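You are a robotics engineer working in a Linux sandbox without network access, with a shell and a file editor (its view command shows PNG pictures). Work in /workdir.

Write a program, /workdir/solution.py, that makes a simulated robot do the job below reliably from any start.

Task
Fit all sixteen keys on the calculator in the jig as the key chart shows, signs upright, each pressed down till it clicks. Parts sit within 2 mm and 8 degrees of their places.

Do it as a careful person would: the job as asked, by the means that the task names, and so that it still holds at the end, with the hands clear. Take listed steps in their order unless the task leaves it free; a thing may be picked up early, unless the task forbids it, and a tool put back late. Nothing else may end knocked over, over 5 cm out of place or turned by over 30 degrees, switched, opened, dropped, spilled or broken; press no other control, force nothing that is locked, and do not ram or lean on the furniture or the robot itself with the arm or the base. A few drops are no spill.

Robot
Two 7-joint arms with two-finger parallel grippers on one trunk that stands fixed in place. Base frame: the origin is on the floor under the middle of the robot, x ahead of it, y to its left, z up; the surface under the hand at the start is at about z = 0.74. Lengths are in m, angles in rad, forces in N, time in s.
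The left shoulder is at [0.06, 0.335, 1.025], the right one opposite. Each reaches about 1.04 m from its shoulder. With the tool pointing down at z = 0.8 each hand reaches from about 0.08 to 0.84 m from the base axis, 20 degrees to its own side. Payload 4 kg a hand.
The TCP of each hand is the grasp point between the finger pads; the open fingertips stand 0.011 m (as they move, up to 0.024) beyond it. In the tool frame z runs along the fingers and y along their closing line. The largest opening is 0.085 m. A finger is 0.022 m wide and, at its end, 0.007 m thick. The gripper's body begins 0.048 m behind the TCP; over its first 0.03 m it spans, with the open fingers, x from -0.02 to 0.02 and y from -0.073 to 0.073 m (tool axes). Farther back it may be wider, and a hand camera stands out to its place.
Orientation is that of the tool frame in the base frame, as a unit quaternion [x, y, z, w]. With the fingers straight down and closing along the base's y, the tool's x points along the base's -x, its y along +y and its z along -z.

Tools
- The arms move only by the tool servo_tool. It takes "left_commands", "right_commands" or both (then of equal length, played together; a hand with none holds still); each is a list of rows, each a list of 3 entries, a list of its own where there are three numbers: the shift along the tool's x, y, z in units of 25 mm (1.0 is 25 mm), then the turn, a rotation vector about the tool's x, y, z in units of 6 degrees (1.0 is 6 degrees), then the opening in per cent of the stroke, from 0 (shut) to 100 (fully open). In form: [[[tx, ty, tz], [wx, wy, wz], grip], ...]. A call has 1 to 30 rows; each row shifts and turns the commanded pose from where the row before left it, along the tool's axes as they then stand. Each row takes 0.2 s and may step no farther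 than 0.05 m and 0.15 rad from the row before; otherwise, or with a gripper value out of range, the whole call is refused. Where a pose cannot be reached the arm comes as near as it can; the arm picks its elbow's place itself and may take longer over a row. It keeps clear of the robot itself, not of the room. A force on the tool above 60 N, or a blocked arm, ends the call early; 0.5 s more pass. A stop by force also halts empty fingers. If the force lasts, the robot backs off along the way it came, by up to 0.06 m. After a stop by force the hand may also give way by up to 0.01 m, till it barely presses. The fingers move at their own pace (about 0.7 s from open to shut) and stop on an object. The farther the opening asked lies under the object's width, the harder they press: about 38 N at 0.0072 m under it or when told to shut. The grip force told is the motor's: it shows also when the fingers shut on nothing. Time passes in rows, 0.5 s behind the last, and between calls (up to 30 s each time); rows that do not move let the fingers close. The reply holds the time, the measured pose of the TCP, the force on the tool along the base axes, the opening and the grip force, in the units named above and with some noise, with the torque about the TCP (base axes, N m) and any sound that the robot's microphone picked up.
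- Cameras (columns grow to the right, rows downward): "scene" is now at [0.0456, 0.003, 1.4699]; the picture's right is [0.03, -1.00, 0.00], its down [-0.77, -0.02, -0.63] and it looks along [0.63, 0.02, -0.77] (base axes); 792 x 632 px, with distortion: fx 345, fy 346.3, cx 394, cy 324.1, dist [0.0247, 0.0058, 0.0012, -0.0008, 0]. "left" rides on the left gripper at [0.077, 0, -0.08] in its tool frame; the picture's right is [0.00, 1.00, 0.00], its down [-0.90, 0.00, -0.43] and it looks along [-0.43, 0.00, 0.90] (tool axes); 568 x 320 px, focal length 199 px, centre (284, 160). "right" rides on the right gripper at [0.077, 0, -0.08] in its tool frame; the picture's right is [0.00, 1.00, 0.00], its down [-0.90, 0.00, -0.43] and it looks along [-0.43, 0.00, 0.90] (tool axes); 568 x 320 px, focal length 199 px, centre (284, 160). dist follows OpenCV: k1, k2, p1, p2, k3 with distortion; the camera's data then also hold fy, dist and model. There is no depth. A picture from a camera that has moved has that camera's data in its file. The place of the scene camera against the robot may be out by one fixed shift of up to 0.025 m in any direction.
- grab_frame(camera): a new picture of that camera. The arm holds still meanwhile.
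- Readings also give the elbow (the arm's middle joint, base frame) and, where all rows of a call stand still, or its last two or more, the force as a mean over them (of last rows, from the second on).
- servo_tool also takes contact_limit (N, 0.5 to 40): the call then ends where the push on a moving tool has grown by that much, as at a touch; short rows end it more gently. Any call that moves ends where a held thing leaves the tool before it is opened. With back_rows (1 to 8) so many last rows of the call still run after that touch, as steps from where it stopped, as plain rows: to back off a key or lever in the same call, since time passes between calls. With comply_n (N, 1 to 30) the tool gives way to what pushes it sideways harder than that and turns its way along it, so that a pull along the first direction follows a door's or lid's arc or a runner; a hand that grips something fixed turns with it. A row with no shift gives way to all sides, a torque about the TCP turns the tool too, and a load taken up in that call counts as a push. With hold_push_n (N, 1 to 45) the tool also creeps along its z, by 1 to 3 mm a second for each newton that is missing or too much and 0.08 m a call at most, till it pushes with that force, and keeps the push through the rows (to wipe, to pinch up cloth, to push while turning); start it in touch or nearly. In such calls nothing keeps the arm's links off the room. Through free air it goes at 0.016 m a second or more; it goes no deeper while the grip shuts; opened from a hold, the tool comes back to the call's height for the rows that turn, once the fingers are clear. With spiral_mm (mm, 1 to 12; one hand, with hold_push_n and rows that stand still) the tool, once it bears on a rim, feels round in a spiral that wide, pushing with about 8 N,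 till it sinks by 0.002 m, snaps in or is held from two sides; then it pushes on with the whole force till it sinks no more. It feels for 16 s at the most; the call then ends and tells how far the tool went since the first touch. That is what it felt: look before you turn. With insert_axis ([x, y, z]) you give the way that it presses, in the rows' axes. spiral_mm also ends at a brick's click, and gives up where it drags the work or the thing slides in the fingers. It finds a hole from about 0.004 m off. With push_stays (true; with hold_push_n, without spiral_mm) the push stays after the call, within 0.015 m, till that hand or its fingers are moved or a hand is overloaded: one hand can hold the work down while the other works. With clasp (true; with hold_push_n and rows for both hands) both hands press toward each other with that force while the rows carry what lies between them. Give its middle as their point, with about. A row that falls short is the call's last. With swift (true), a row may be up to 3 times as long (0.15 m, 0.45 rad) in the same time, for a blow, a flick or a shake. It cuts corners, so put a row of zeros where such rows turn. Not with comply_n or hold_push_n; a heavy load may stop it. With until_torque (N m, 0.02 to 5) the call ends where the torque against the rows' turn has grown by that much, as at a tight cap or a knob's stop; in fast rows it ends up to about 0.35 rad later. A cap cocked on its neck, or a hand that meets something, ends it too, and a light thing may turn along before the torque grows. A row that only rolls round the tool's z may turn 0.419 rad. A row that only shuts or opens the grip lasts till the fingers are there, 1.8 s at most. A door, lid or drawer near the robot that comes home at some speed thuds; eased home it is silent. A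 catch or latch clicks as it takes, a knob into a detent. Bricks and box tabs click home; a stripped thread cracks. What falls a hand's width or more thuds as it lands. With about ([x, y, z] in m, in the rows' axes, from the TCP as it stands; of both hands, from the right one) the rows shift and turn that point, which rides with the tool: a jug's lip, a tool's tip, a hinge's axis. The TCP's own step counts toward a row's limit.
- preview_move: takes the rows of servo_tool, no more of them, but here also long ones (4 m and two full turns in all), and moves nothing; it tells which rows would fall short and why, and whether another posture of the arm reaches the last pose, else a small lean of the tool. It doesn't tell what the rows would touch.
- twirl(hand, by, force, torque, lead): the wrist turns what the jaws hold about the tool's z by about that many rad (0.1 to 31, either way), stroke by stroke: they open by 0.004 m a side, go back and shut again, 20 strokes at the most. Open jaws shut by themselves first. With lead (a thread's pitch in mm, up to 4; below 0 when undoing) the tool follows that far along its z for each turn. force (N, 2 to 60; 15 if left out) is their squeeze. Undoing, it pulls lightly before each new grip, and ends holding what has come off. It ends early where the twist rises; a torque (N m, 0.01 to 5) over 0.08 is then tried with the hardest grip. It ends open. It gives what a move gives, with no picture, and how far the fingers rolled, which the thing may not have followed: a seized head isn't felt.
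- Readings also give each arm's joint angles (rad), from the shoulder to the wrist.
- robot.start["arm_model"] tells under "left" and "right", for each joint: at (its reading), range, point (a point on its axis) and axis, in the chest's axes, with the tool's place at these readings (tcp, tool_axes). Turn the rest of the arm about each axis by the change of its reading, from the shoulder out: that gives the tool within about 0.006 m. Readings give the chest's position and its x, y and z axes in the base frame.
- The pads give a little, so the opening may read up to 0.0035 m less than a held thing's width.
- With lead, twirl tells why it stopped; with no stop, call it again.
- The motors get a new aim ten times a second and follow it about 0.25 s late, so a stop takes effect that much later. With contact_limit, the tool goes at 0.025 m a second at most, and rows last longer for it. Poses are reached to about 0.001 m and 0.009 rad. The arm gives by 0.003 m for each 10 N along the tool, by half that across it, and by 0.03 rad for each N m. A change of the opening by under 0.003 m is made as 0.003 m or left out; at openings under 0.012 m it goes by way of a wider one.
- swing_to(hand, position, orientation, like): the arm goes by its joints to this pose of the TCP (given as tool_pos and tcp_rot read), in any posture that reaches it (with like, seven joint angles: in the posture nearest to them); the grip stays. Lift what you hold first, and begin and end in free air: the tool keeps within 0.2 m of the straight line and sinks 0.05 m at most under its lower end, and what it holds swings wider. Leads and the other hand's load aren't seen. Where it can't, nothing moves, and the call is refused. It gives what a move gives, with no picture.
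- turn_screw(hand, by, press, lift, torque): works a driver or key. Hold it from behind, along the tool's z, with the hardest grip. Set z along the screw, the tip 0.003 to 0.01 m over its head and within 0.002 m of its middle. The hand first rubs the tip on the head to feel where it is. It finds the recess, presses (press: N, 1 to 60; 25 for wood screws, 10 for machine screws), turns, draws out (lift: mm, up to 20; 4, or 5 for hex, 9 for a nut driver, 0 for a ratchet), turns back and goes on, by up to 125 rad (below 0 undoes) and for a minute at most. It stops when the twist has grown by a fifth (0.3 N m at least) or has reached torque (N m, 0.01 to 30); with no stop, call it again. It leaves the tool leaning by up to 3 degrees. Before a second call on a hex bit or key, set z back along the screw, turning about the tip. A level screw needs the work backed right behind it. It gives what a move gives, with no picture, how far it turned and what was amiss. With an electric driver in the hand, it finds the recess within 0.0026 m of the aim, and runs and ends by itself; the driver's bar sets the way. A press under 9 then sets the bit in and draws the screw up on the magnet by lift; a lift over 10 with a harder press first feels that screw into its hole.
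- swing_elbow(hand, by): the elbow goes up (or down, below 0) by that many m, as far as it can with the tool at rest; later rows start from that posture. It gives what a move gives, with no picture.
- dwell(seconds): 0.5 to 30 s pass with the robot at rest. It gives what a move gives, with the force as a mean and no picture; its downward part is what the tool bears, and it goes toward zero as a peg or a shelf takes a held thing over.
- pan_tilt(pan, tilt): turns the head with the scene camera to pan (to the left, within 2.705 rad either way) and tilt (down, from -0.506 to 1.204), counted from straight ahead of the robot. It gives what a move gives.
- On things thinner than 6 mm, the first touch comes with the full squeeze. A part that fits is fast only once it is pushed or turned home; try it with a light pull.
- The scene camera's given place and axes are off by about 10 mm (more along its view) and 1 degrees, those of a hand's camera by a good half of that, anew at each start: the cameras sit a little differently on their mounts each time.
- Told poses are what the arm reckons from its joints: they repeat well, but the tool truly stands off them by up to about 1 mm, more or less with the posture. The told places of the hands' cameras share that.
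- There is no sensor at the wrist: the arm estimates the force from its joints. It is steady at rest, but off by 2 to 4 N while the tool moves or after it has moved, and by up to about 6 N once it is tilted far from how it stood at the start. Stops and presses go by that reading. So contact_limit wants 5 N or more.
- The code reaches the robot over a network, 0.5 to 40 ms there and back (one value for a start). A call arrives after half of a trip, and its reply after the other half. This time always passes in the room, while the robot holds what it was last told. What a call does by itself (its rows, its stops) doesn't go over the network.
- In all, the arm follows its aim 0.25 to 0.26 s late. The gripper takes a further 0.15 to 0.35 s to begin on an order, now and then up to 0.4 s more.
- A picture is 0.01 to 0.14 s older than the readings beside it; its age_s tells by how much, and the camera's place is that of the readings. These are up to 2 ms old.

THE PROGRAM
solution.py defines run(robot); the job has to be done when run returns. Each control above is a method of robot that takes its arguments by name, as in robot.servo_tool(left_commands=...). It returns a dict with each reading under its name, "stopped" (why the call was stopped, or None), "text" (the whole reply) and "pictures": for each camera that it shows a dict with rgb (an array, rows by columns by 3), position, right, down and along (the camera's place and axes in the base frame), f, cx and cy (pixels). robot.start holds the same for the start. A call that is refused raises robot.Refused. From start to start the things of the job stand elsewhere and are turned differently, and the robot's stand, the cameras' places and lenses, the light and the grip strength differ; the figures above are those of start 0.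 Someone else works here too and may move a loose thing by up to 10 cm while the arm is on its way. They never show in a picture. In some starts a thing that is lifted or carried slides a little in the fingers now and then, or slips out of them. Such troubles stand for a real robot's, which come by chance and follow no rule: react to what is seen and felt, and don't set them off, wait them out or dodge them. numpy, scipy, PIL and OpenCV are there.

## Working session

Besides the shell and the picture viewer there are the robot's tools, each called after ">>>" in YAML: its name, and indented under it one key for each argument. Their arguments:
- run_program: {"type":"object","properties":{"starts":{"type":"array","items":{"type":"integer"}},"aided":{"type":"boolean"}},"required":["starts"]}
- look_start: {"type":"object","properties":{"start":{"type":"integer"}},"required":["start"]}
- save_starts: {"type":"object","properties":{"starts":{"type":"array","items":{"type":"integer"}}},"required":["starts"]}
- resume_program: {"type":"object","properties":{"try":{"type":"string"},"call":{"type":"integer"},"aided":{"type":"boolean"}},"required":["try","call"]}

Start 0 reads:
t: 0.0
left_tool_pos: [0.4354, 0.148, 1.0511]
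left_tcp_rot: [-0.001, 1.0, 0.0, 0.0]
left_force: [0.0, 0.0, 0.0]
left_ft_torque: [0.0, 0.0, 0.0]
left_finger_gap: 0.0852
left_finger_force: 0.1
left_joint angles: [0.051, 0.316, -0.55, 1.515, 0.168, 1.36, 2.527]
left_elbow: [0.188, 0.3299, 1.426]
right_tool_pos: [0.4771, -0.2614, 1.048]
right_tcp_rot: [0.002, 1.0, 0.001, 0.001]
right_force: [0.0, 0.0, 0.0]
right_ft_torque: [0.0, 0.0, 0.0]
right_finger_gap: 0.0852
right_finger_force: 0.0
right_joint angles: [-0.607, 0.579, -1.297, 1.494, 0.555, 1.485, 2.447]
right_elbow: [0.2391, -0.4671, 1.3799]
chest position: [0.0001, 0.0, 1.0249]
chest axes: [[1.0, 0.0004, 0.0], [-0.0004, 1.0, 0.0], [0.0, 0.0, 1.0]]
head pan, tilt: [0.03, 0.885]
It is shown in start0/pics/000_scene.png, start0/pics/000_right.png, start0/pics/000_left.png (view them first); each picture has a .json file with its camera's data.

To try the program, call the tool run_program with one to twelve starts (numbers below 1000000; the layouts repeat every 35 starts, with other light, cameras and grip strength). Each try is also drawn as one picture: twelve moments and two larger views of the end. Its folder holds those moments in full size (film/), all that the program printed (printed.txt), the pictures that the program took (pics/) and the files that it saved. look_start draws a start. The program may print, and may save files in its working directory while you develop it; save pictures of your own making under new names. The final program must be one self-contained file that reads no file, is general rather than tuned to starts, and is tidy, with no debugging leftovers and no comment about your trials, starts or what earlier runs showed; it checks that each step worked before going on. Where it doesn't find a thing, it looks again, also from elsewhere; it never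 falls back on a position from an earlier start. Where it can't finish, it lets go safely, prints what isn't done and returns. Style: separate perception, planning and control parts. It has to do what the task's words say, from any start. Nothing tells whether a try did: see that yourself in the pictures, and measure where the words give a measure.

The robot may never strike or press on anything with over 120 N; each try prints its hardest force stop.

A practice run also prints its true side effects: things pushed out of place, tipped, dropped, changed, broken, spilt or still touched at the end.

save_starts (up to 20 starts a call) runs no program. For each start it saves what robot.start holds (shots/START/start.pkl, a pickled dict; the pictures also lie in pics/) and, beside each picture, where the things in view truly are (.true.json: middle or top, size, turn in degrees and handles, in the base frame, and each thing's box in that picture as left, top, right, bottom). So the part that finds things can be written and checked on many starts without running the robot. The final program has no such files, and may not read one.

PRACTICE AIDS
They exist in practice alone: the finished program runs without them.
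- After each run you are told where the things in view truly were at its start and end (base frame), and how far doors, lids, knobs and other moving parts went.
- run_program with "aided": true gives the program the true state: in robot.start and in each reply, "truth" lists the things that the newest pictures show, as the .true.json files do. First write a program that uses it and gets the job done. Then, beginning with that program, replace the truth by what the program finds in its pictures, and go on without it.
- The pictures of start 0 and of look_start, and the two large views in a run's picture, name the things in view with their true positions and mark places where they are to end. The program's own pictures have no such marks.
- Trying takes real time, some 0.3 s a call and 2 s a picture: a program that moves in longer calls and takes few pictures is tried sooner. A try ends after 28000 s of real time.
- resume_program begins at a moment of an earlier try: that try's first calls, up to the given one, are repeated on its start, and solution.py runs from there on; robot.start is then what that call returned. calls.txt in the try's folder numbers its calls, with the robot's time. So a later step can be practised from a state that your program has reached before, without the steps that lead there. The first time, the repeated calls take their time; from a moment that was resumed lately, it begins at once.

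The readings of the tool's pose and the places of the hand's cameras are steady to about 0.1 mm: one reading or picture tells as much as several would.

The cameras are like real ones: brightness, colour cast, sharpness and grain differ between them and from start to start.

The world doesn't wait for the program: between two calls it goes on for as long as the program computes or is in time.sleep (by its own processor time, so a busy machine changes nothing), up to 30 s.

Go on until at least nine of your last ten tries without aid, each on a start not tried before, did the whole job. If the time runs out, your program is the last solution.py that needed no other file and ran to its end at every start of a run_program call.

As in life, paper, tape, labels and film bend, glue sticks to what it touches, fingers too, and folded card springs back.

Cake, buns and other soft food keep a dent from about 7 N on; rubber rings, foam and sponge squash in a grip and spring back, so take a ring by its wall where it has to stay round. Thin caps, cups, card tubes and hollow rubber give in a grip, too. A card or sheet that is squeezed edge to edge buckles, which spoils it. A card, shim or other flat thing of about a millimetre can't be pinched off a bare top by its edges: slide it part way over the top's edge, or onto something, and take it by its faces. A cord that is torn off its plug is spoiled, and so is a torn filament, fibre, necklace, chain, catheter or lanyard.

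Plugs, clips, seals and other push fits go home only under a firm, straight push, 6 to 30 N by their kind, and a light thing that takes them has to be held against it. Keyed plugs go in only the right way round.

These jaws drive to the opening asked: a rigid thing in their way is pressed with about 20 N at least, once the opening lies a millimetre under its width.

```bash
cd /workdir; ls -laR . | head -50; cat start0/pics/*.json; nproc; python3 -c "import cv2, scipy, numpy; print(cv2.__version__, scipy.__version__, numpy.__version__)"; pip list 2>/dev/null
```

```text
.:
total 16
drwxr-xr-x  4 agent agent 4096 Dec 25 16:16 .
drwxr-xr-x 22 root  root  4096 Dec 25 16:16 ..
drwxr-xr-x  2 agent agent 4096 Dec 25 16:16 pics
drwxr-xr-x  3 agent agent 4096 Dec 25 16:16 start0

./pics:
total 8
drwxr-xr-x 2 agent agent 4096 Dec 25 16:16 .
drwxr-xr-x 4 agent agent 4096 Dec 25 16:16 ..

./start0:
total 12
drwxr-xr-x 3 agent agent 4096 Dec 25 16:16 .
drwxr-xr-x 4 agent agent 4096 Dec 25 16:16 ..
drwxr-xr-x 2 agent agent 4096 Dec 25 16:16 pics

./start0/pics:
total 1104
drwxr-xr-x 2 agent agent   4096 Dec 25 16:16 .
drwxr-xr-x 3 agent agent   4096 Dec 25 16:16 ..
-rw-r--r-- 1 agent agent    194 Jan  1  1970 000_left.json
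-rw-r--r-- 1 agent agent 253431 Jan  1  1970 000_left.png
-rw-r--r-- 1 agent agent    194 Jan  1  1970 000_right.json
-rw-r--r-- 1 agent agent 268272 Jan  1  1970 000_right.png
-rw-r--r-- 1 agent agent    271 Jan  1  1970 000_scene.json
-rw-r--r-- 1 agent agent 581645 Jan  1  1970 000_scene.png
{"position": [0.3575, 0.1493, 1.1298], "right": [-0.0021, 1.0, 0.0012], "down": [0.9019, 0.0013, 0.4319], "along": [0.4319, 0.002, -0.9019], "f": 199.1, "cx": 284.0, "cy": 160.0, "age_s": 0.028}{"position": [0.4005, -0.261, 1.1282], "right": [0.0021, 1.0, 0.0021], "down": [0.9015, -0.0028, 0.4328], "along": [0.4328, 0.001, -0.9015], "f": 199.1, "cx": 284.0, "cy": 160.0, "age_s": 0.043}{"position": [0.0456, 0.003, 1.4699], "right": [0.03, -0.9995, 0.0], "down": [-0.774, -0.0233, -0.6327], "along": [0.6324, 0.019, -0.7744], "f": 345.0, "cx": 394.0, "cy": 324.1, "fy": 346.3, "dist": [0.0247, 0.0058, 0.0012, -0.0008, 0], "model": "radial", "age_s": 0.039}2
4.12.0 1.16.1 2.3.5
```

View /workdir/start0/pics/000_scene.png

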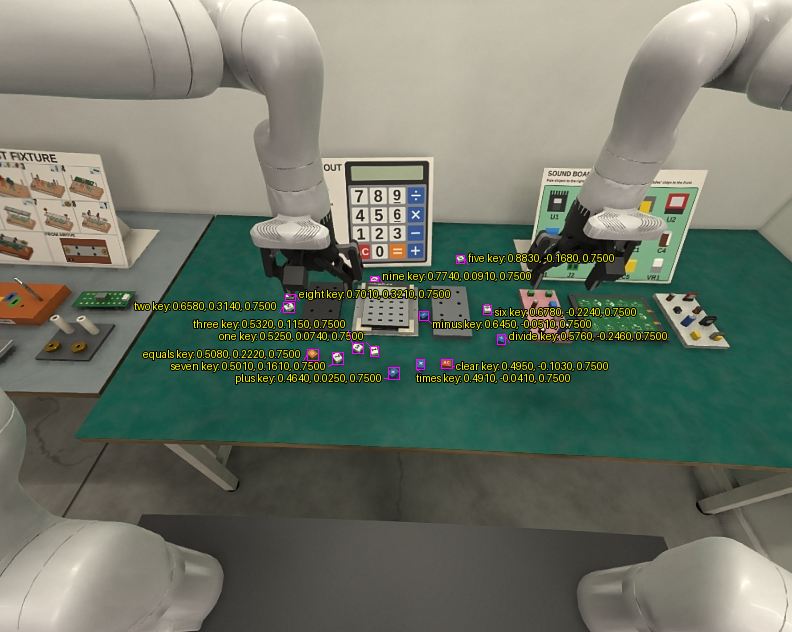

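View /workdir/start0/pics/000_right.png

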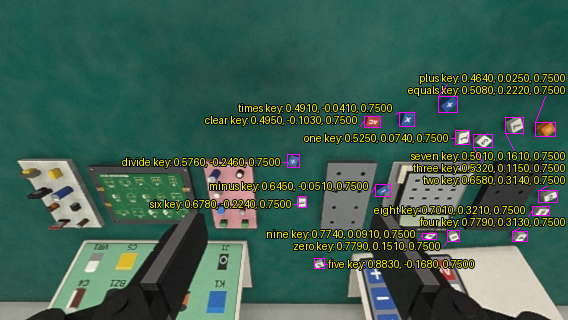

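View /workdir/start0/pics/000_left.png

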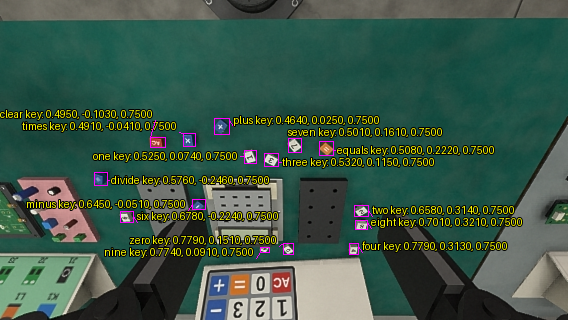

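>>> save_starts:
  starts: [0,1,2,3,4,5,6,7,8,9,10,11,12,13,14,15,16,17,18,19]

```text
shots/0: start.pkl, pics/000_scene.true.json, pics/000_right.true.json, pics/000_left.true.json
shots/1: start.pkl, pics/000_scene.true.json, pics/000_right.true.json, pics/000_left.true.json
shots/2: start.pkl, pics/000_scene.true.json, pics/000_right.true.json, pics/000_left.true.json
shots/3: start.pkl, pics/000_scene.true.json, pics/000_right.true.json, pics/000_left.true.json
shots/4: start.pkl, pics/000_scene.true.json, pics/000_right.true.json, pics/000_left.true.json
shots/5: start.pkl, pics/000_scene.true.json, pics/000_right.true.json, pics/000_left.true.json
shots/6: start.pkl, pics/000_scene.true.json, pics/000_right.true.json, pics/000_left.true.json
shots/7: start.pkl, pics/000_scene.true.json, pics/000_right.true.json, pics/000_left.true.json
shots/8: start.pkl, pics/000_scene.true.json, pics/000_right.true.json, pics/000_left.true.json
shots/9: start.pkl, pics/000_scene.true.json, pics/000_right.true.json, pics/000_left.true.json
shots/10: start.pkl, pics/000_scene.true.json, pics/000_right.true.json, pics/000_left.true.json
shots/11: start.pkl, pics/000_scene.true.json, pics/000_right.true.json, pics/000_left.true.json
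shots/12: start.pkl, pics/000_scene.true.json, pics/000_right.true.json, pics/000_left.true.json
shots/13: start.pkl, pics/000_scene.true.json, pics/000_right.true.json, pics/000_left.true.json
shots/14: start.pkl, pics/000_scene.true.json, pics/000_right.true.json, pics/000_left.true.json
shots/15: start.pkl, pics/000_scene.true.json, pics/000_right.true.json, pics/000_left.true.json
shots/16: start.pkl, pics/000_scene.true.json, pics/000_right.true.json, pics/000_left.true.json
shots/17: start.pkl, pics/000_scene.true.json, pics/000_right.true.json, pics/000_left.true.json
shots/18: start.pkl, pics/000_scene.true.json, pics/000_right.true.json, pics/000_left.true.json
shots/19: start.pkl, pics/000_scene.true.json, pics/000_right.true.json, pics/000_left.true.json
```

```bash
cd /workdir; ls -R shots | head -30; cat shots/0/pics/*scene.true.json
```

```text
shots:
0
1
10
11
12
13
14
15
16
17
18
19
2
3
4
5
6
7
8
9

shots/0:
pics
start.pkl

shots/0/pics:
000_left.json
000_left.png
000_left.true.json
{"time_s": 0.0, "things": [{"name": "seven key", "centre": [0.501, 0.161, 0.75], "size": [0.022, 0.017, 0.02], "yaw": -142.0, "tilt": 0, "foot_top_z": [0.74, 0.76], "box": [332, 352, 343, 364]}, {"name": "eight key", "centre": [0.701, 0.321, 0.75], "size": [0.022, 0.017, 0.02], "yaw": -94.0, "tilt": 0, "foot_top_z": [0.74, 0.76], "box": [285, 294, 295, 300]}, {"name": "nine key", "centre": [0.774, 0.091, 0.75], "size": [0.022, 0.017, 0.02], "yaw": -24.0, "tilt": 0, "foot_top_z": [0.74, 0.76], "box": [370, 276, 378, 281]}, {"name": "divide key", "centre": [0.576, -0.246, 0.75], "size": [0.022, 0.017, 0.02], "yaw": -23.0, "tilt": 0, "foot_top_z": [0.74, 0.76], "box": [497, 334, 505, 344]}, {"name": "four key", "centre": [0.779, 0.313, 0.75], "size": [0.022, 0.017, 0.02], "yaw":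 0.0, "tilt": 0, "foot_top_z": [0.74, 0.76]}, {"name": "five key", "centre": [0.883, -0.168, 0.75], "size": [0.022, 0.017, 0.02], "yaw": -64.0, "tilt": 0, "foot_top_z": [0.74, 0.76], "box": [456, 255, 464, 263]}, {"name": "six key", "centre": [0.678, -0.224, 0.75], "size": [0.022, 0.017, 0.02], "yaw": -177.0, "tilt": 0, "foot_top_z": [0.74, 0.76], "box": [483, 305, 491, 314]}, {"name": "times key", "centre": [0.491, -0.041, 0.75], "size": [0.022, 0.017, 0.02], "yaw": -3.0, "tilt": 0, "foot_top_z": [0.74, 0.76], "box": [416, 359, 424, 369]}, {"name": "one key", "centre": [0.525, 0.074, 0.75], "size": [0.022, 0.017, 0.02], "yaw": -163.0, "tilt": 0, "foot_top_z": [0.74, 0.76], "box": [370, 346, 378, 356]}, {"name": "two key", "centre": [0.658, 0.314, 0.75], "size": [0.022, 0.017, 0.02], "yaw": 129.0, "tilt": 0, "foot_top_z": [0.74, 0.76], "box": [283, 302, 294, 312]}, {"name": "three key", "centre": [0.532, 0.115, 0.75], "size": [0.022, 0.017, 0.02], "yaw": -119.0, "tilt": 0, "foot_top_z": [0.74, 0.76], "box": [352, 343, 363, 353]}, {"name": "minus key", "centre": [0.645, -0.051, 0.75], "size": [0.022, 0.017, 0.02], "yaw": 133.0, "tilt": 0, "foot_top_z": [0.74, 0.76], "box": [419, 311, 428, 320]}, {"name": "clear key", "centre": [0.495, -0.103, 0.75], "size": [0.022, 0.017, 0.02], "yaw": -96.0, "tilt": 0, "foot_top_z": [0.74, 0.76], "box": [441, 359, 452, 368]}, {"name": "zero key", "centre": [0.779, 0.151, 0.75], "size": [0.022, 0.017, 0.02], "yaw": 35.0, "tilt": 0, "foot_top_z": [0.74, 0.76]}, {"name": "equals key", "centre": [0.508, 0.222, 0.75], "size": [0.022, 0.017, 0.02], "yaw": -130.0, "tilt": 0, "foot_top_z": [0.74, 0.76], "box": [307, 349, 318, 360]}, {"name": "plus key", "centre": [0.464, 0.025, 0.75], "size": [0.022, 0.017, 0.02], "yaw": 137.0, "tilt": 0, "foot_top_z":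 [0.74, 0.76], "box": [388, 367, 399, 379]}]}
```

```bash
cd /workdir; python3 -c "
import pickle
s=pickle.load(open('shots/0/start.pkl','rb'))
for k,v in s.items():
    if k=='pictures':
        for c,p in v.items(): print(c,{a:(b if a!='rgb' else b.shape) for a,b in p.items()})
    else: print(k,':',v)
"; cat shots/0/pics/*left.true.json; python3 -c "
import importlib
for m in ['torch','sklearn','skimage','matplotlib','mujoco','numba','jax','tensorflow','PIL']:
    try: importlib.import_module(m); print(m,'ok')
    except Exception as e: print(m,'no')
"; which gcc g++ cc clang; fc-list | head -30; free -g; python3 --version
```

```text
stopped : None
text : t: 0.0
left_tool_pos: [0.4354, 0.148, 1.0511]
left_tcp_rot: [-0.001, 1.0, 0.0, 0.0]
left_force: [0.0, 0.0, 0.0]
left_ft_torque: [0.0, 0.0, 0.0]
left_finger_gap: 0.0852
left_finger_force: 0.1
left_joint angles: [0.051, 0.316, -0.55, 1.515, 0.168, 1.36, 2.527]
left_elbow: [0.188, 0.3299, 1.426]
right_tool_pos: [0.4771, -0.2614, 1.048]
right_tcp_rot: [0.002, 1.0, 0.001, 0.001]
right_force: [0.0, 0.0, 0.0]
right_ft_torque: [0.0, 0.0, 0.0]
right_finger_gap: 0.0852
right_finger_force: 0.0
right_joint angles: [-0.607, 0.579, -1.297, 1.494, 0.555, 1.485, 2.447]
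right_elbow: [0.2391, -0.4671, 1.3799]
chest position: [0.0001, 0.0, 1.0249]
chest axes: [[1.0, 0.0004, 0.0], [-0.0004, 1.0, 0.0], [0.0, 0.0, 1.0]]
head pan, tilt: [0.03, 0.885]
t : 0.0
left_tool_pos : [0.4354, 0.148, 1.0511]
left_tcp_rot : [-0.001, 1.0, 0.0, 0.0]
left_force : [0.0, 0.0, 0.0]
left_ft_torque : [0.0, 0.0, 0.0]
left_finger_gap : 0.0852
left_finger_force : 0.1
left_joint angles : [0.051, 0.316, -0.55, 1.515, 0.168, 1.36, 2.527]
left_elbow : [0.188, 0.3299, 1.426]
right_tool_pos : [0.4771, -0.2614, 1.048]
right_tcp_rot : [0.002, 1.0, 0.001, 0.001]
right_force : [0.0, 0.0, 0.0]
right_ft_torque : [0.0, 0.0, 0.0]
right_finger_gap : 0.0852
right_finger_force : 0.0
right_joint angles : [-0.607, 0.579, -1.297, 1.494, 0.555, 1.485, 2.447]
right_elbow : [0.2391, -0.4671, 1.3799]
chest position : [0.0001, 0.0, 1.0249]
chest axes : [[1.0, 0.0004, 0.0], [-0.0004, 1.0, 0.0], [0.0, 0.0, 1.0]]
head pan, tilt : [0.03, 0.885]
scene {'position': array([0.0456, 0.003 , 1.4699]), 'right': array([ 0.03  , -0.9995,  0.    ]), 'down': array([-0.774 , -0.0233, -0.6327]), 'along': array([ 0.6324,  0.019 , -0.7744]), 'f': 345.0, 'cx': 394.0, 'cy': 324.1, 'fy': 346.3, 'dist': array([ 0.0247,  0.0058,  0.0012, -0.0008,  0.    ]), 'model': 'radial', 'age_s': 0.039, 'rgb': (632, 792, 3)}
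right {'position': array([ 0.4005, -0.261 ,  1.1282]), 'right': array([0.0021, 1.    , 0.0021]), 'down': array([ 0.9015, -0.0028,  0.4328]), 'along': array([ 0.4328,  0.001 , -0.9015]), 'f': 199.1, 'cx': 284.0, 'cy': 160.0, 'age_s': 0.043, 'rgb': (320, 568, 3)}
left {'position': array([0.3575, 0.1493, 1.1298]), 'right': array([-0.0021,  1.    ,  0.0012]), 'down': array([0.9019, 0.0013, 0.4319]), 'along': array([ 0.4319,  0.002 , -0.9019]), 'f': 199.1, 'cx': 284.0, 'cy': 160.0, 'age_s': 0.028, 'rgb': (320, 568, 3)}
arm_model : {'left': {'at': [0.04992, 0.31608, -0.54978, 1.51425, 0.16755, 1.35891, 2.52793], 'range': [[-3.05433, 3.05433], [-2.19911, 2.19911], [-3.05433, 3.05433], [0.03491, 2.53073], [-3.05433, 3.05433], [-2.04204, 2.04204], [-3.05433, 3.05433]], 'point': [[0.06, 0.33, -0.1284], [0.0603, 0.3354, 0.0], [0.1259, 0.3385, 0.2], [0.1878, 0.3299, 0.4009], [0.351, 0.2075, 0.358], [0.4356, 0.1478, 0.3357], [0.4355, 0.1478, 0.1682]], 'axis': [[0.0, 0.0, -1.0], [0.0499, 0.9988, 0.0], [0.3105, -0.0155, 0.9505], [0.5385, 0.8268, -0.1624], [0.7996, -0.5622, -0.2108], [0.5753, 0.8179, 0.0007], [0.0, 0.0008, -1.0]], 'slides': [False, False, False, False, False, False, False], 'tcp': [0.4355, 0.1479, 0.0262], 'tool_axes': [[-1.0, -0.0007, 0.0], [-0.0007, 1.0, 0.0008], [0.0, 0.0008, -1.0]]}, 'right': {'at': [-0.60737, 0.57858, -1.29713, 1.49435, 0.55589, 1.4851, 2.44625], 'range': [[-3.05433, 3.05433], [-2.19911, 2.19911], [-3.05433, 3.05433], [0.03491, 2.53073], [-3.05433, 3.05433], [-2.04204, 2.04204], [-3.05433, 3.05433]], 'point': [[0.06, -0.33, -0.1284], [0.0569, -0.3344, 0.0], [0.1478, -0.4053, 0.1761], [0.239, -0.4666, 0.3556], [0.3957, -0.3298, 0.3416], [0.4769, -0.2623, 0.3327], [0.477, -0.2618, 0.1653]], 'axis': [[0.0, 0.0, 1.0], [0.5707, 0.8212, 0.0], [-0.4491, 0.3121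, -0.8372], [-0.5077, 0.6819, 0.5265], [-0.7674, -0.6358, 0.0835], [-0.6379, 0.7701, 0.0008], [-0.0011, -0.0019, 1.0]], 'slides': [False, False, False, False, False, False, False], 'tcp': [0.4771, -0.2615, 0.0232], 'tool_axes': [[-1.0, 0.0036, -0.0011], [0.0036, 1.0, 0.0019], [0.0011, 0.0019, -1.0]]}}
{"time_s": 0.0, "things": [{"name": "seven key", "centre": [0.501, 0.161, 0.75], "size": [0.022, 0.017, 0.02], "yaw": -142.0, "tilt": 0, "foot_top_z": [0.74, 0.76], "box": [288, 138, 301, 152]}, {"name": "eight key", "centre": [0.701, 0.321, 0.75], "size": [0.022, 0.017, 0.02], "yaw": -94.0, "tilt": 0, "foot_top_z": [0.74, 0.76], "box": [355, 220, 367, 229]}, {"name": "nine key", "centre": [0.774, 0.091, 0.75], "size": [0.022, 0.017, 0.02], "yaw": -24.0, "tilt": 0, "foot_top_z": [0.74, 0.76], "box": [260, 247, 269, 252]}, {"name": "divide key", "centre": [0.576, -0.246, 0.75], "size": [0.022, 0.017, 0.02], "yaw": -23.0, "tilt": 0, "foot_top_z": [0.74, 0.76], "box": [94, 172, 107, 185]}, {"name": "four key", "centre": [0.779, 0.313, 0.75], "size": [0.022, 0.017, 0.02], "yaw": 0.0, "tilt": 0, "foot_top_z": [0.74, 0.76], "box": [349, 243, 358, 254]}, {"name": "five key", "centre": [0.883, -0.168, 0.75], "size": [0.022, 0.017, 0.02], "yaw": -64.0, "tilt": 0, "foot_top_z": [0.74, 0.76]}, {"name": "six key", "centre": [0.678, -0.224, 0.75], "size": [0.022, 0.017, 0.02], "yaw": -177.0, "tilt": 0, "foot_top_z": [0.74, 0.76], "box": [120, 211, 133, 222]}, {"name": "times key", "centre": [0.491, -0.041, 0.75], "size": [0.022, 0.017, 0.02], "yaw": -3.0, "tilt": 0, "foot_top_z": [0.74, 0.76], "box": [183, 133, 195, 146]}, {"name": "one key", "centre": [0.525, 0.074, 0.75], "size": [0.022, 0.017, 0.02], "yaw": -163.0, "tilt": 0, "foot_top_z": [0.74, 0.76], "box": [244, 150, 256, 163]},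 {"name": "two key", "centre": [0.658, 0.314, 0.75], "size": [0.022, 0.017, 0.02], "yaw": 129.0, "tilt": 0, "foot_top_z": [0.74, 0.76], "box": [354, 205, 368, 216]}, {"name": "three key", "centre": [0.532, 0.115, 0.75], "size": [0.022, 0.017, 0.02], "yaw": -119.0, "tilt": 0, "foot_top_z": [0.74, 0.76], "box": [264, 153, 278, 166]}, {"name": "minus key", "centre": [0.645, -0.051, 0.75], "size": [0.022, 0.017, 0.02], "yaw": 133.0, "tilt": 0, "foot_top_z": [0.74, 0.76], "box": [192, 199, 205, 209]}, {"name": "clear key", "centre": [0.495, -0.103, 0.75], "size": [0.022, 0.017, 0.02], "yaw": -96.0, "tilt": 0, "foot_top_z": [0.74, 0.76], "box": [150, 137, 165, 147]}, {"name": "zero key", "centre": [0.779, 0.151, 0.75], "size": [0.022, 0.017, 0.02], "yaw": 35.0, "tilt": 0, "foot_top_z": [0.74, 0.76], "box": [283, 243, 293, 254]}, {"name": "equals key", "centre": [0.508, 0.222, 0.75], "size": [0.022, 0.017, 0.02], "yaw": -130.0, "tilt": 0, "foot_top_z": [0.74, 0.76], "box": [319, 141, 333, 155]}, {"name": "plus key", "centre": [0.464, 0.025, 0.75], "size": [0.022, 0.017, 0.02], "yaw": 137.0, "tilt": 0, "foot_top_z": [0.74, 0.76], "box": [214, 118, 229, 134]}]}torch no
sklearn no
skimage no
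matplotlib no
mujoco ok
numba no
jax no
tensorflow no
PIL ok
               total        used        free      shared  buff/cache   available
Mem:               3           0           3           0           0           3
Swap:              0           0           0
Python 3.13.15which: no gcc in (/usr/local/sbin:/usr/local/bin:/usr/sbin:/usr/bin:/sbin:/bin)
which: no g++ in (/usr/local/sbin:/usr/local/bin:/usr/sbin:/usr/bin:/sbin:/bin)
which: no cc in (/usr/local/sbin:/usr/local/bin:/usr/sbin:/usr/bin:/sbin:/bin)
which: no clang in (/usr/local/sbin:/usr/local/bin:/usr/sbin:/usr/bin:/sbin:/bin)
bash: fc-list: command not found
```

```bash
cd /workdir; mkdir -p v; python3 -c "
import cv2,numpy as np
ims=[]
for i in range(20):
    im=cv2.imread(f'shots/{i}/pics/000_scene.png')[100:460,130:690].copy()
    cv2.putText(im,str(i),(5,25),0,1,(0,0,255),2)
    ims.append(im)
for k in range(2):
    a=ims[k*9:k*9+9]
    cv2.imwrite(f'v/sc{k}.png',np.vstack([np.hstack(a[r*3:r*3+3]) for r in range(3)]))
"
```

```text
(no output)
```

View /workdir/v/sc0.png

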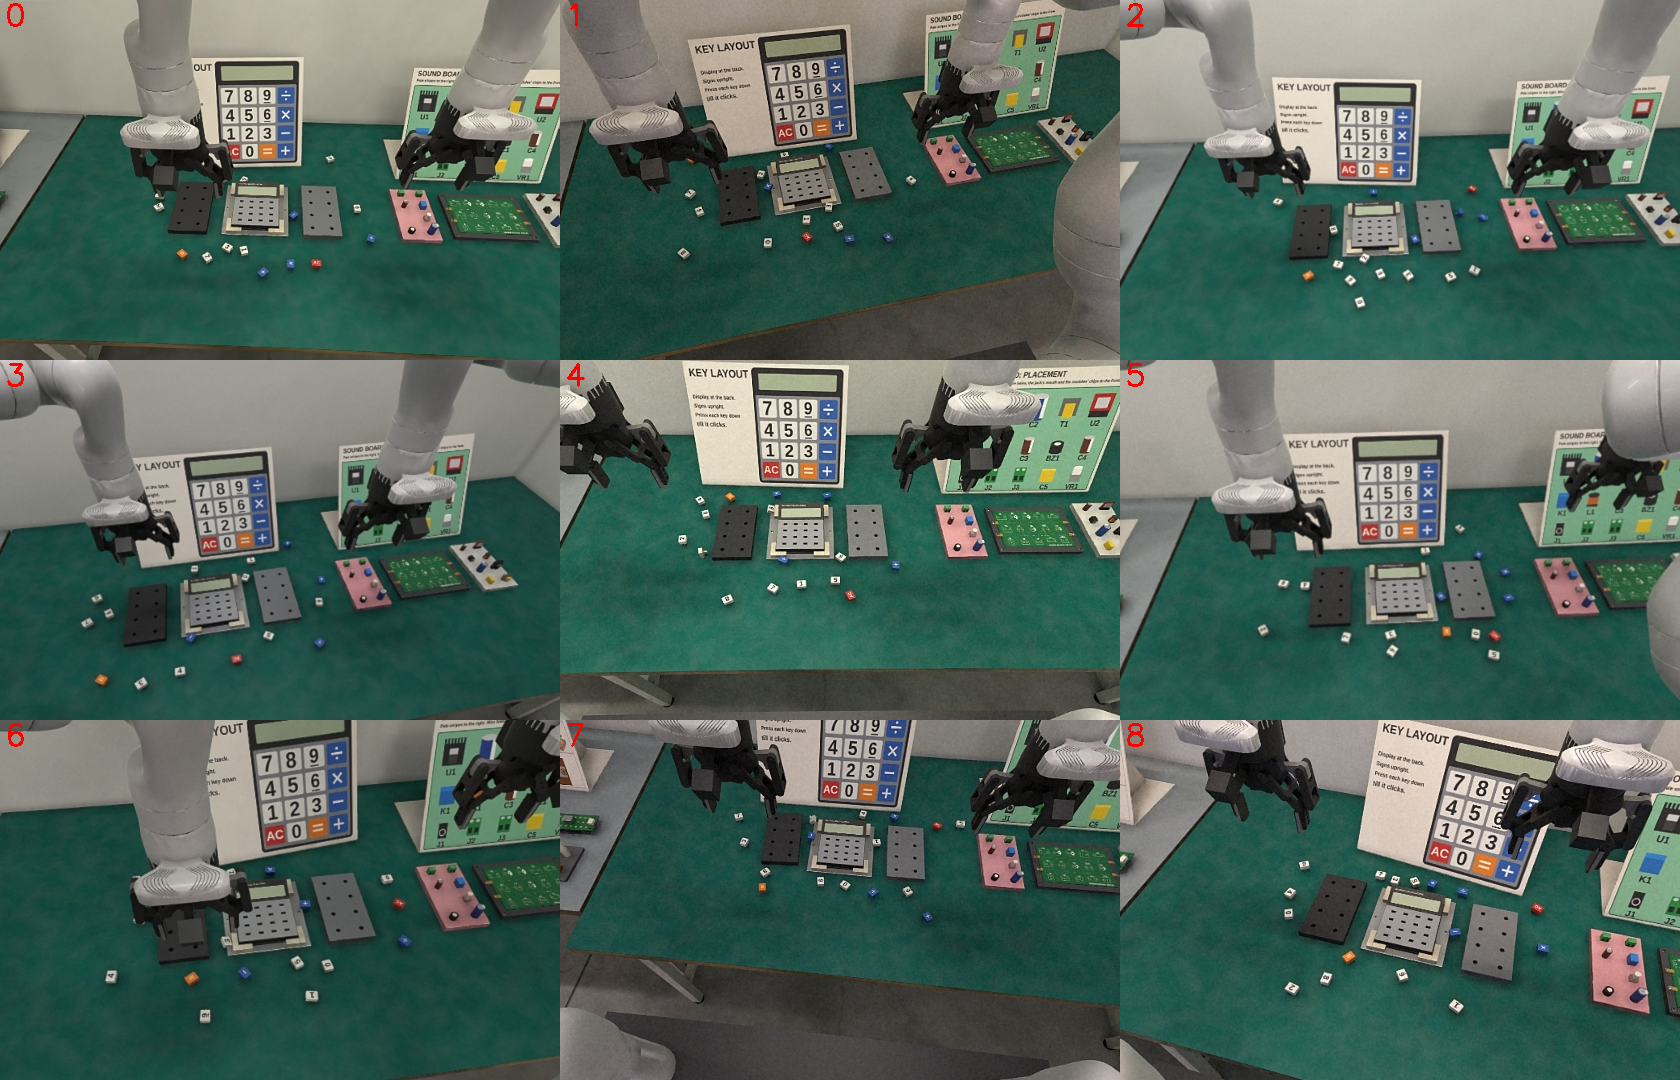

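View /workdir/v/sc1.png

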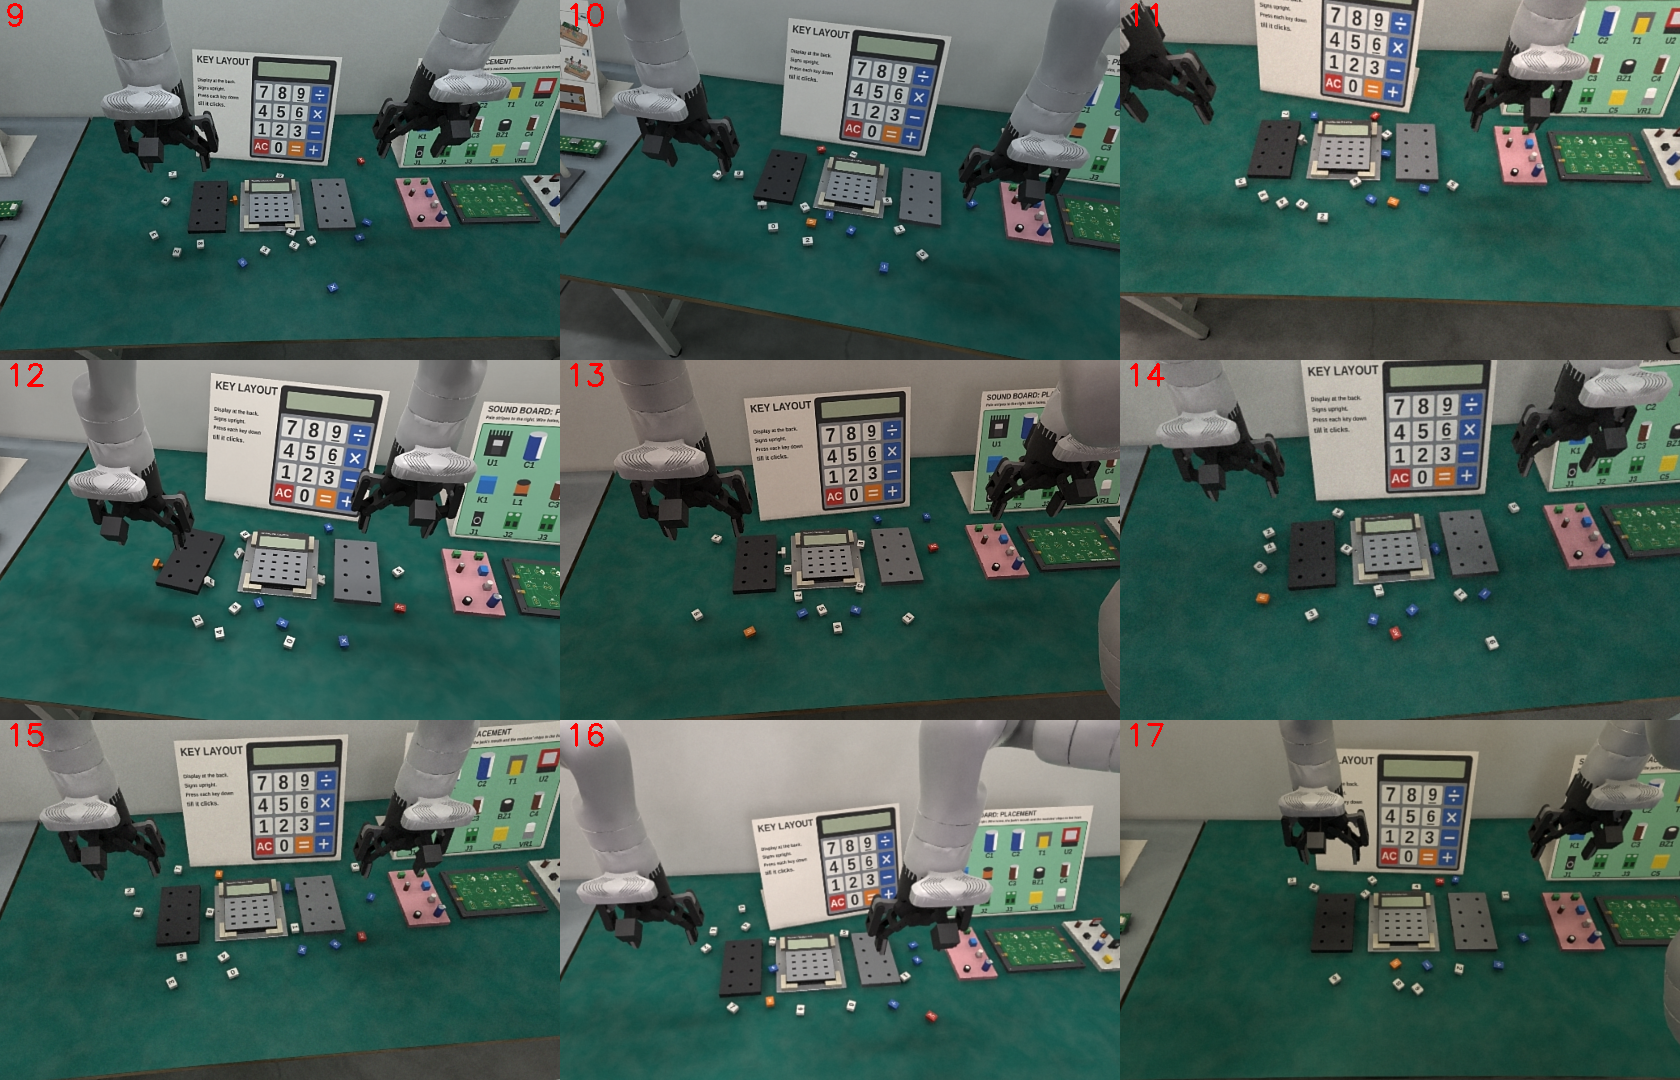

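>>> save_starts:
  starts: [20,21,22,23,24,25,26,27,28,29,30,31,32,33,34]

```text
shots/20: start.pkl, pics/000_scene.true.json, pics/000_right.true.json, pics/000_left.true.json
shots/21: start.pkl, pics/000_scene.true.json, pics/000_right.true.json, pics/000_left.true.json
shots/22: start.pkl, pics/000_scene.true.json, pics/000_right.true.json, pics/000_left.true.json
shots/23: start.pkl, pics/000_scene.true.json, pics/000_right.true.json, pics/000_left.true.json
shots/24: start.pkl, pics/000_scene.true.json, pics/000_right.true.json, pics/000_left.true.json
shots/25: start.pkl, pics/000_scene.true.json, pics/000_right.true.json, pics/000_left.true.json
shots/26: start.pkl, pics/000_scene.true.json, pics/000_right.true.json, pics/000_left.true.json
shots/27: start.pkl, pics/000_scene.true.json, pics/000_right.true.json, pics/000_left.true.json
shots/28: start.pkl, pics/000_scene.true.json, pics/000_right.true.json, pics/000_left.true.json
shots/29: start.pkl, pics/000_scene.true.json, pics/000_right.true.json, pics/000_left.true.json
shots/30: start.pkl, pics/000_scene.true.json, pics/000_right.true.json, pics/000_left.true.json
shots/31: start.pkl, pics/000_scene.true.json, pics/000_right.true.json, pics/000_left.true.json
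shots/32: start.pkl, pics/000_scene.true.json, pics/000_right.true.json, pics/000_left.true.json
shots/33: start.pkl, pics/000_scene.true.json, pics/000_right.true.json, pics/000_left.true.json
shots/34: start.pkl, pics/000_scene.true.json, pics/000_right.true.json, pics/000_left.true.json
```

```bash
cd /workdir; python3 -c "
import json,pickle,numpy as np,glob
for i in range(35):
    T={}
    for c in ['scene','left','right']:
        for t in json.load(open(f'shots/{i}/pics/000_{c}.true.json'))['things']: T[t['name']]=t
    s=pickle.load(open(f'shots/{i}/start.pkl','rb'))
    P=np.array([t['centre'] for t in T.values()])
    D=np.linalg.norm(P[:,None]-P[None],axis=2)+np.eye(len(P))
    print(i,len(T),P.min(0),P.max(0),round(D.min(),3),set(t['tilt'] for t in T.values()),set(tuple(t['size']) for t in T.values()),s['left_tool_pos'],s['right_tool_pos'],s['head pan, tilt'],s['pictures']['left']['f'],s['pictures']['scene']['f'])
"
```

```text
0 16 [ 0.464 -0.246  0.75 ] [0.883 0.321 0.75 ] 0.042 {0} {(0.022, 0.017, 0.02)} [0.4354, 0.148, 1.0511] [0.4771, -0.2614, 1.048] [0.03, 0.885] 199.1 345.0
1 16 [ 0.447 -0.388  0.75 ] [0.823 0.209 0.75 ] 0.047 {0} {(0.022, 0.017, 0.02)} [0.4466, 0.1087, 1.0475] [0.5088, -0.3664, 0.9995] [-0.209, 0.934] 199.1 340.5
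2 16 [ 0.396 -0.309  0.75 ] [0.753 0.282 0.751] 0.056 {0, 90} {(0.022, 0.017, 0.02)} [0.51, 0.1877, 1.0139] [0.4544, -0.2982, 1.0535] [-0.049, 0.895] 199.1 319.5
3 16 [ 0.373 -0.313  0.75 ] [0.757 0.318 0.75 ] 0.053 {0} {(0.022, 0.017, 0.02)} [0.5325, 0.1104, 0.9905] [0.4377, -0.3219, 1.0451] [-0.192, 0.89] 199.1 315.0
4 16 [ 0.409 -0.19   0.75 ] [0.753 0.357 0.751] 0.055 {0, 24, 90} {(0.022, 0.017, 0.02)} [0.4564, 0.2959, 1.0699] [0.4234, -0.1792, 1.0906] [-0.01, 1.019] 199.1 331.4
5 16 [ 0.38  -0.334  0.75 ] [0.788 0.279 0.75 ] 0.041 {0} {(0.022, 0.017, 0.02)} [0.4339, 0.1512, 1.059] [0.5578, -0.4201, 1.0257] [-0.072, 0.92] 199.1 348.9
6 16 [ 0.352 -0.4    0.75 ] [0.701 0.214 0.75 ] 0.061 {0, 24} {(0.022, 0.017, 0.02)} [0.3756, 0.0239, 1.0006] [0.4681, -0.4171, 1.0622] [-0.152, 0.991] 199.1 405.6
7 16 [ 0.467 -0.33   0.75 ] [0.795 0.305 0.756] 0.049 {0, 143} {(0.022, 0.017, 0.02)} [0.4317, 0.1577, 1.0778] [0.4716, -0.2702, 1.0444] [0.098, 1.096] 199.1 323.7
8 16 [ 0.35  -0.181  0.75 ] [0.695 0.386 0.75 ] 0.039 {0} {(0.022, 0.017, 0.02)} [0.4537, 0.2991, 1.0705] [0.4508, -0.0889, 1.0965] [0.264, 0.955] 199.1 405.7
9 16 [ 0.36  -0.339  0.75 ] [0.785 0.259 0.751] 0.041 {0, 90} {(0.022, 0.017, 0.02)} [0.4433, 0.1223, 1.0749] [0.4662, -0.2789, 1.0762] [-0.028, 0.948] 199.1 320.2
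10 16 [ 0.486 -0.25   0.748] [0.837 0.399 0.75 ] 0.048 {0, 90} {(0.022, 0.017, 0.02)} [0.4567, 0.2948, 1.0223] [0.5036, -0.2037, 0.9936] [0.19, 0.899] 199.1 380.3
11 16 [ 0.469 -0.156  0.75 ] [0.784 0.332 0.751] 0.044 {0, 90} {(0.022, 0.017, 0.02)} [0.4503, 0.3047, 1.0561] [0.5074, -0.1946, 0.9996] [0.021, 1.042] 199.1 360.4
12 16 [ 0.462 -0.218  0.748] [0.804 0.329 0.753] 0.045 {0, 90, 51, 150} {(0.022, 0.017, 0.02)} [0.483, 0.2491, 0.9934] [0.5278, -0.1303, 1.0214] [0.131, 0.883] 199.1 401.2
13 16 [ 0.463 -0.332  0.748] [0.799 0.247 0.75 ] 0.044 {0, 90} {(0.022, 0.017, 0.02)} [0.4372, 0.1426, 1.0813] [0.4822, -0.3605, 1.0454] [-0.058, 0.901] 199.1 391.3
14 16 [ 0.319 -0.354  0.749] [0.682 0.236 0.75 ] 0.044 {0, 51} {(0.022, 0.017, 0.02)} [0.507, 0.1947, 1.0021] [0.4641, -0.283, 1.052] [-0.082, 0.997] 199.1 393.5
15 16 [ 0.424 -0.309  0.748] [0.771 0.306 0.75 ] 0.047 {0, 90} {(0.022, 0.017, 0.02)} [0.5043, 0.2026, 1.0114] [0.481, -0.2528, 0.9951] [-0.082, 0.969] 199.1 356.9
16 16 [ 0.476 -0.338  0.75 ] [0.892 0.223 0.75 ] 0.054 {0} {(0.022, 0.017, 0.02)} [0.5036, 0.2058, 1.03] [0.4169, -0.1945, 1.0724] [-0.099, 0.819] 199.1 359.7
17 16 [ 0.376 -0.342  0.75 ] [0.708 0.252 0.75 ] 0.044 {0} {(0.022, 0.017, 0.02)} [0.5344, 0.0975, 0.9956] [0.5329, -0.3328, 1.0033] [-0.016, 0.981] 199.1 333.7
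18 16 [ 0.418 -0.174  0.748] [0.768 0.364 0.755] 0.046 {0, 90} {(0.022, 0.017, 0.02)} [0.4938, 0.2269, 1.0644] [0.4343, -0.1514, 1.0667] [0.173, 0.935] 199.1 325.8
19 16 [ 0.399 -0.406  0.748] [0.803 0.172 0.75 ] 0.054 {0, 90, 180} {(0.022, 0.017, 0.02)} [0.5431, 0.0091, 1.0781] [0.4904, -0.3968, 1.0637] [-0.187, 0.915] 199.1 406.7
20 16 [ 0.434 -0.234  0.75 ] [0.818 0.386 0.755] 0.06 {0, 90} {(0.022, 0.017, 0.02)} [0.4755, 0.2631, 1.0562] [0.4931, -0.2308, 1.0667] [0.017, 0.902] 199.1 324.9
21 16 [ 0.487 -0.294  0.75 ] [0.785 0.303 0.75 ] 0.049 {0} {(0.022, 0.017, 0.02)} [0.4915, 0.2325, 1.0063] [0.5132, -0.1789, 1.0191] [0.051, 1.059] 199.1 397.2
22 16 [ 0.457 -0.169  0.75 ] [0.852 0.436 0.75 ] 0.041 {0} {(0.022, 0.017, 0.02)} [0.498, 0.2196, 0.9876] [0.5123, -0.1816, 1.0312] [0.208, 0.846] 199.1 298.5
23 16 [ 0.451 -0.241  0.75 ] [0.79  0.393 0.75 ] 0.051 {0} {(0.022, 0.017, 0.02)} [0.5017, 0.2086, 0.9952] [0.4645, -0.2815, 1.0504] [0.138, 0.937] 199.1 335.8
24 16 [ 0.341 -0.389  0.75 ] [0.691 0.105 0.75 ] 0.042 {0} {(0.022, 0.017, 0.02)} [0.4535, 0.0755, 1.0732] [0.4218, -0.3431, 1.0872] [-0.504, 0.88] 199.1 360.4
25 16 [ 0.347 -0.317  0.75 ] [0.716 0.285 0.756] 0.042 {0} {(0.022, 0.017, 0.02)} [0.5432, 0.0285, 1.0839] [0.4585, -0.4282, 1.0887] [-0.086, 0.991] 199.1 369.9
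26 16 [ 0.389 -0.434  0.75 ] [0.69  0.208 0.751] 0.039 {0, 90} {(0.022, 0.017, 0.02)} [0.3756, -0.0102, 1.0208] [0.5069, -0.5641, 1.0386] [-0.178, 0.953] 199.1 397.2
27 16 [ 0.374 -0.335  0.748] [0.741 0.317 0.75 ] 0.048 {0, 90} {(0.022, 0.017, 0.02)} [0.4928, 0.2278, 1.0377] [0.4208, -0.1877, 1.083] [0.073, 0.953] 199.1 300.0
28 16 [ 0.521 -0.415  0.748] [0.819 0.221 0.755] 0.042 {0, 90, 4} {(0.022, 0.017, 0.02)} [0.5176, 0.1649, 0.9966] [0.478, -0.2589, 1.0548] [-0.353, 0.99] 199.1 333.4
29 16 [ 0.444 -0.168  0.748] [0.877 0.341 0.75 ] 0.044 {0, 90} {(0.022, 0.017, 0.02)} [0.4398, 0.135, 1.086] [0.4941, -0.2246, 0.9918] [0.129, 0.881] 199.1 342.1
30 16 [ 0.436 -0.206  0.75 ] [0.811 0.429 0.75 ] 0.046 {0} {(0.022, 0.017, 0.02)} [0.5436, 0.4373, 1.0115] [0.452, -0.0841, 1.0542] [0.194, 0.895] 199.1 401.9
31 16 [ 0.392 -0.213  0.75 ] [0.803 0.384 0.75 ] 0.048 {0} {(0.022, 0.017, 0.02)} [0.5183, 0.2668, 1.0196] [0.4227, -0.1818, 1.0888] [0.112, 0.944] 199.1 323.0
32 16 [ 0.378 -0.303  0.75 ] [0.754 0.286 0.755] 0.061 {0} {(0.022, 0.017, 0.02)} [0.4902, 0.234, 1.0102] [0.4684, -0.2761, 1.0075] [-0.284, 0.956] 199.1 293.2
33 16 [ 0.426 -0.398  0.75 ] [0.794 0.193 0.75 ] 0.055 {0} {(0.022, 0.017, 0.02)} [0.533, 0.1048, 1.0111] [0.4301, -0.3326, 1.0888] [-0.056, 0.911] 199.1 347.0
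34 16 [ 0.456 -0.174  0.75 ] [0.792 0.383 0.75 ] 0.043 {0} {(0.022, 0.017, 0.02)} [0.4194, 0.188, 1.0678] [0.4437, -0.1226, 1.0939] [0.157, 0.784] 199.1 320.3
```

>>> look_start:
  start: 4

```text
t: 0.0
left_tool_pos: [0.4564, 0.2959, 1.0699]
left_tcp_rot: [-0.001, 1.0, 0.0, 0.001]
left_force: [0.0, 0.0, 0.0]
left_ft_torque: [0.0, 0.0, 0.0]
left_finger_gap: 0.0853
left_finger_force: 0.0
left_joint angles: [2.316, -0.805, 1.333, 1.569, 0.792, 1.742, 2.231]
left_elbow: [0.27, 0.5432, 1.3211]
right_tool_pos: [0.4234, -0.1792, 1.0906]
right_tcp_rot: [0.0, 1.0, 0.0, 0.001]
right_force: [0.0, 0.0, 0.0]
right_ft_torque: [0.0, 0.0, 0.0]
right_finger_gap: 0.0853
right_finger_force: 0.1
right_joint angles: [-0.323, 0.33, -0.997, 1.475, 0.276, 1.485, 2.47]
right_elbow: [0.182, -0.379, 1.4251]
chest position: [0.0001, -0.0, 1.0248]
chest axes: [[1.0, 0.0, 0.0], [0.0, 1.0, 0.0], [0.0, 0.0, 1.0]]
head pan, tilt: [-0.01, 1.019]
pictures: runs/003_start4/pics/000_scene.png, runs/003_start4/pics/000_right.png, runs/003_start4/pics/000_left.png
```

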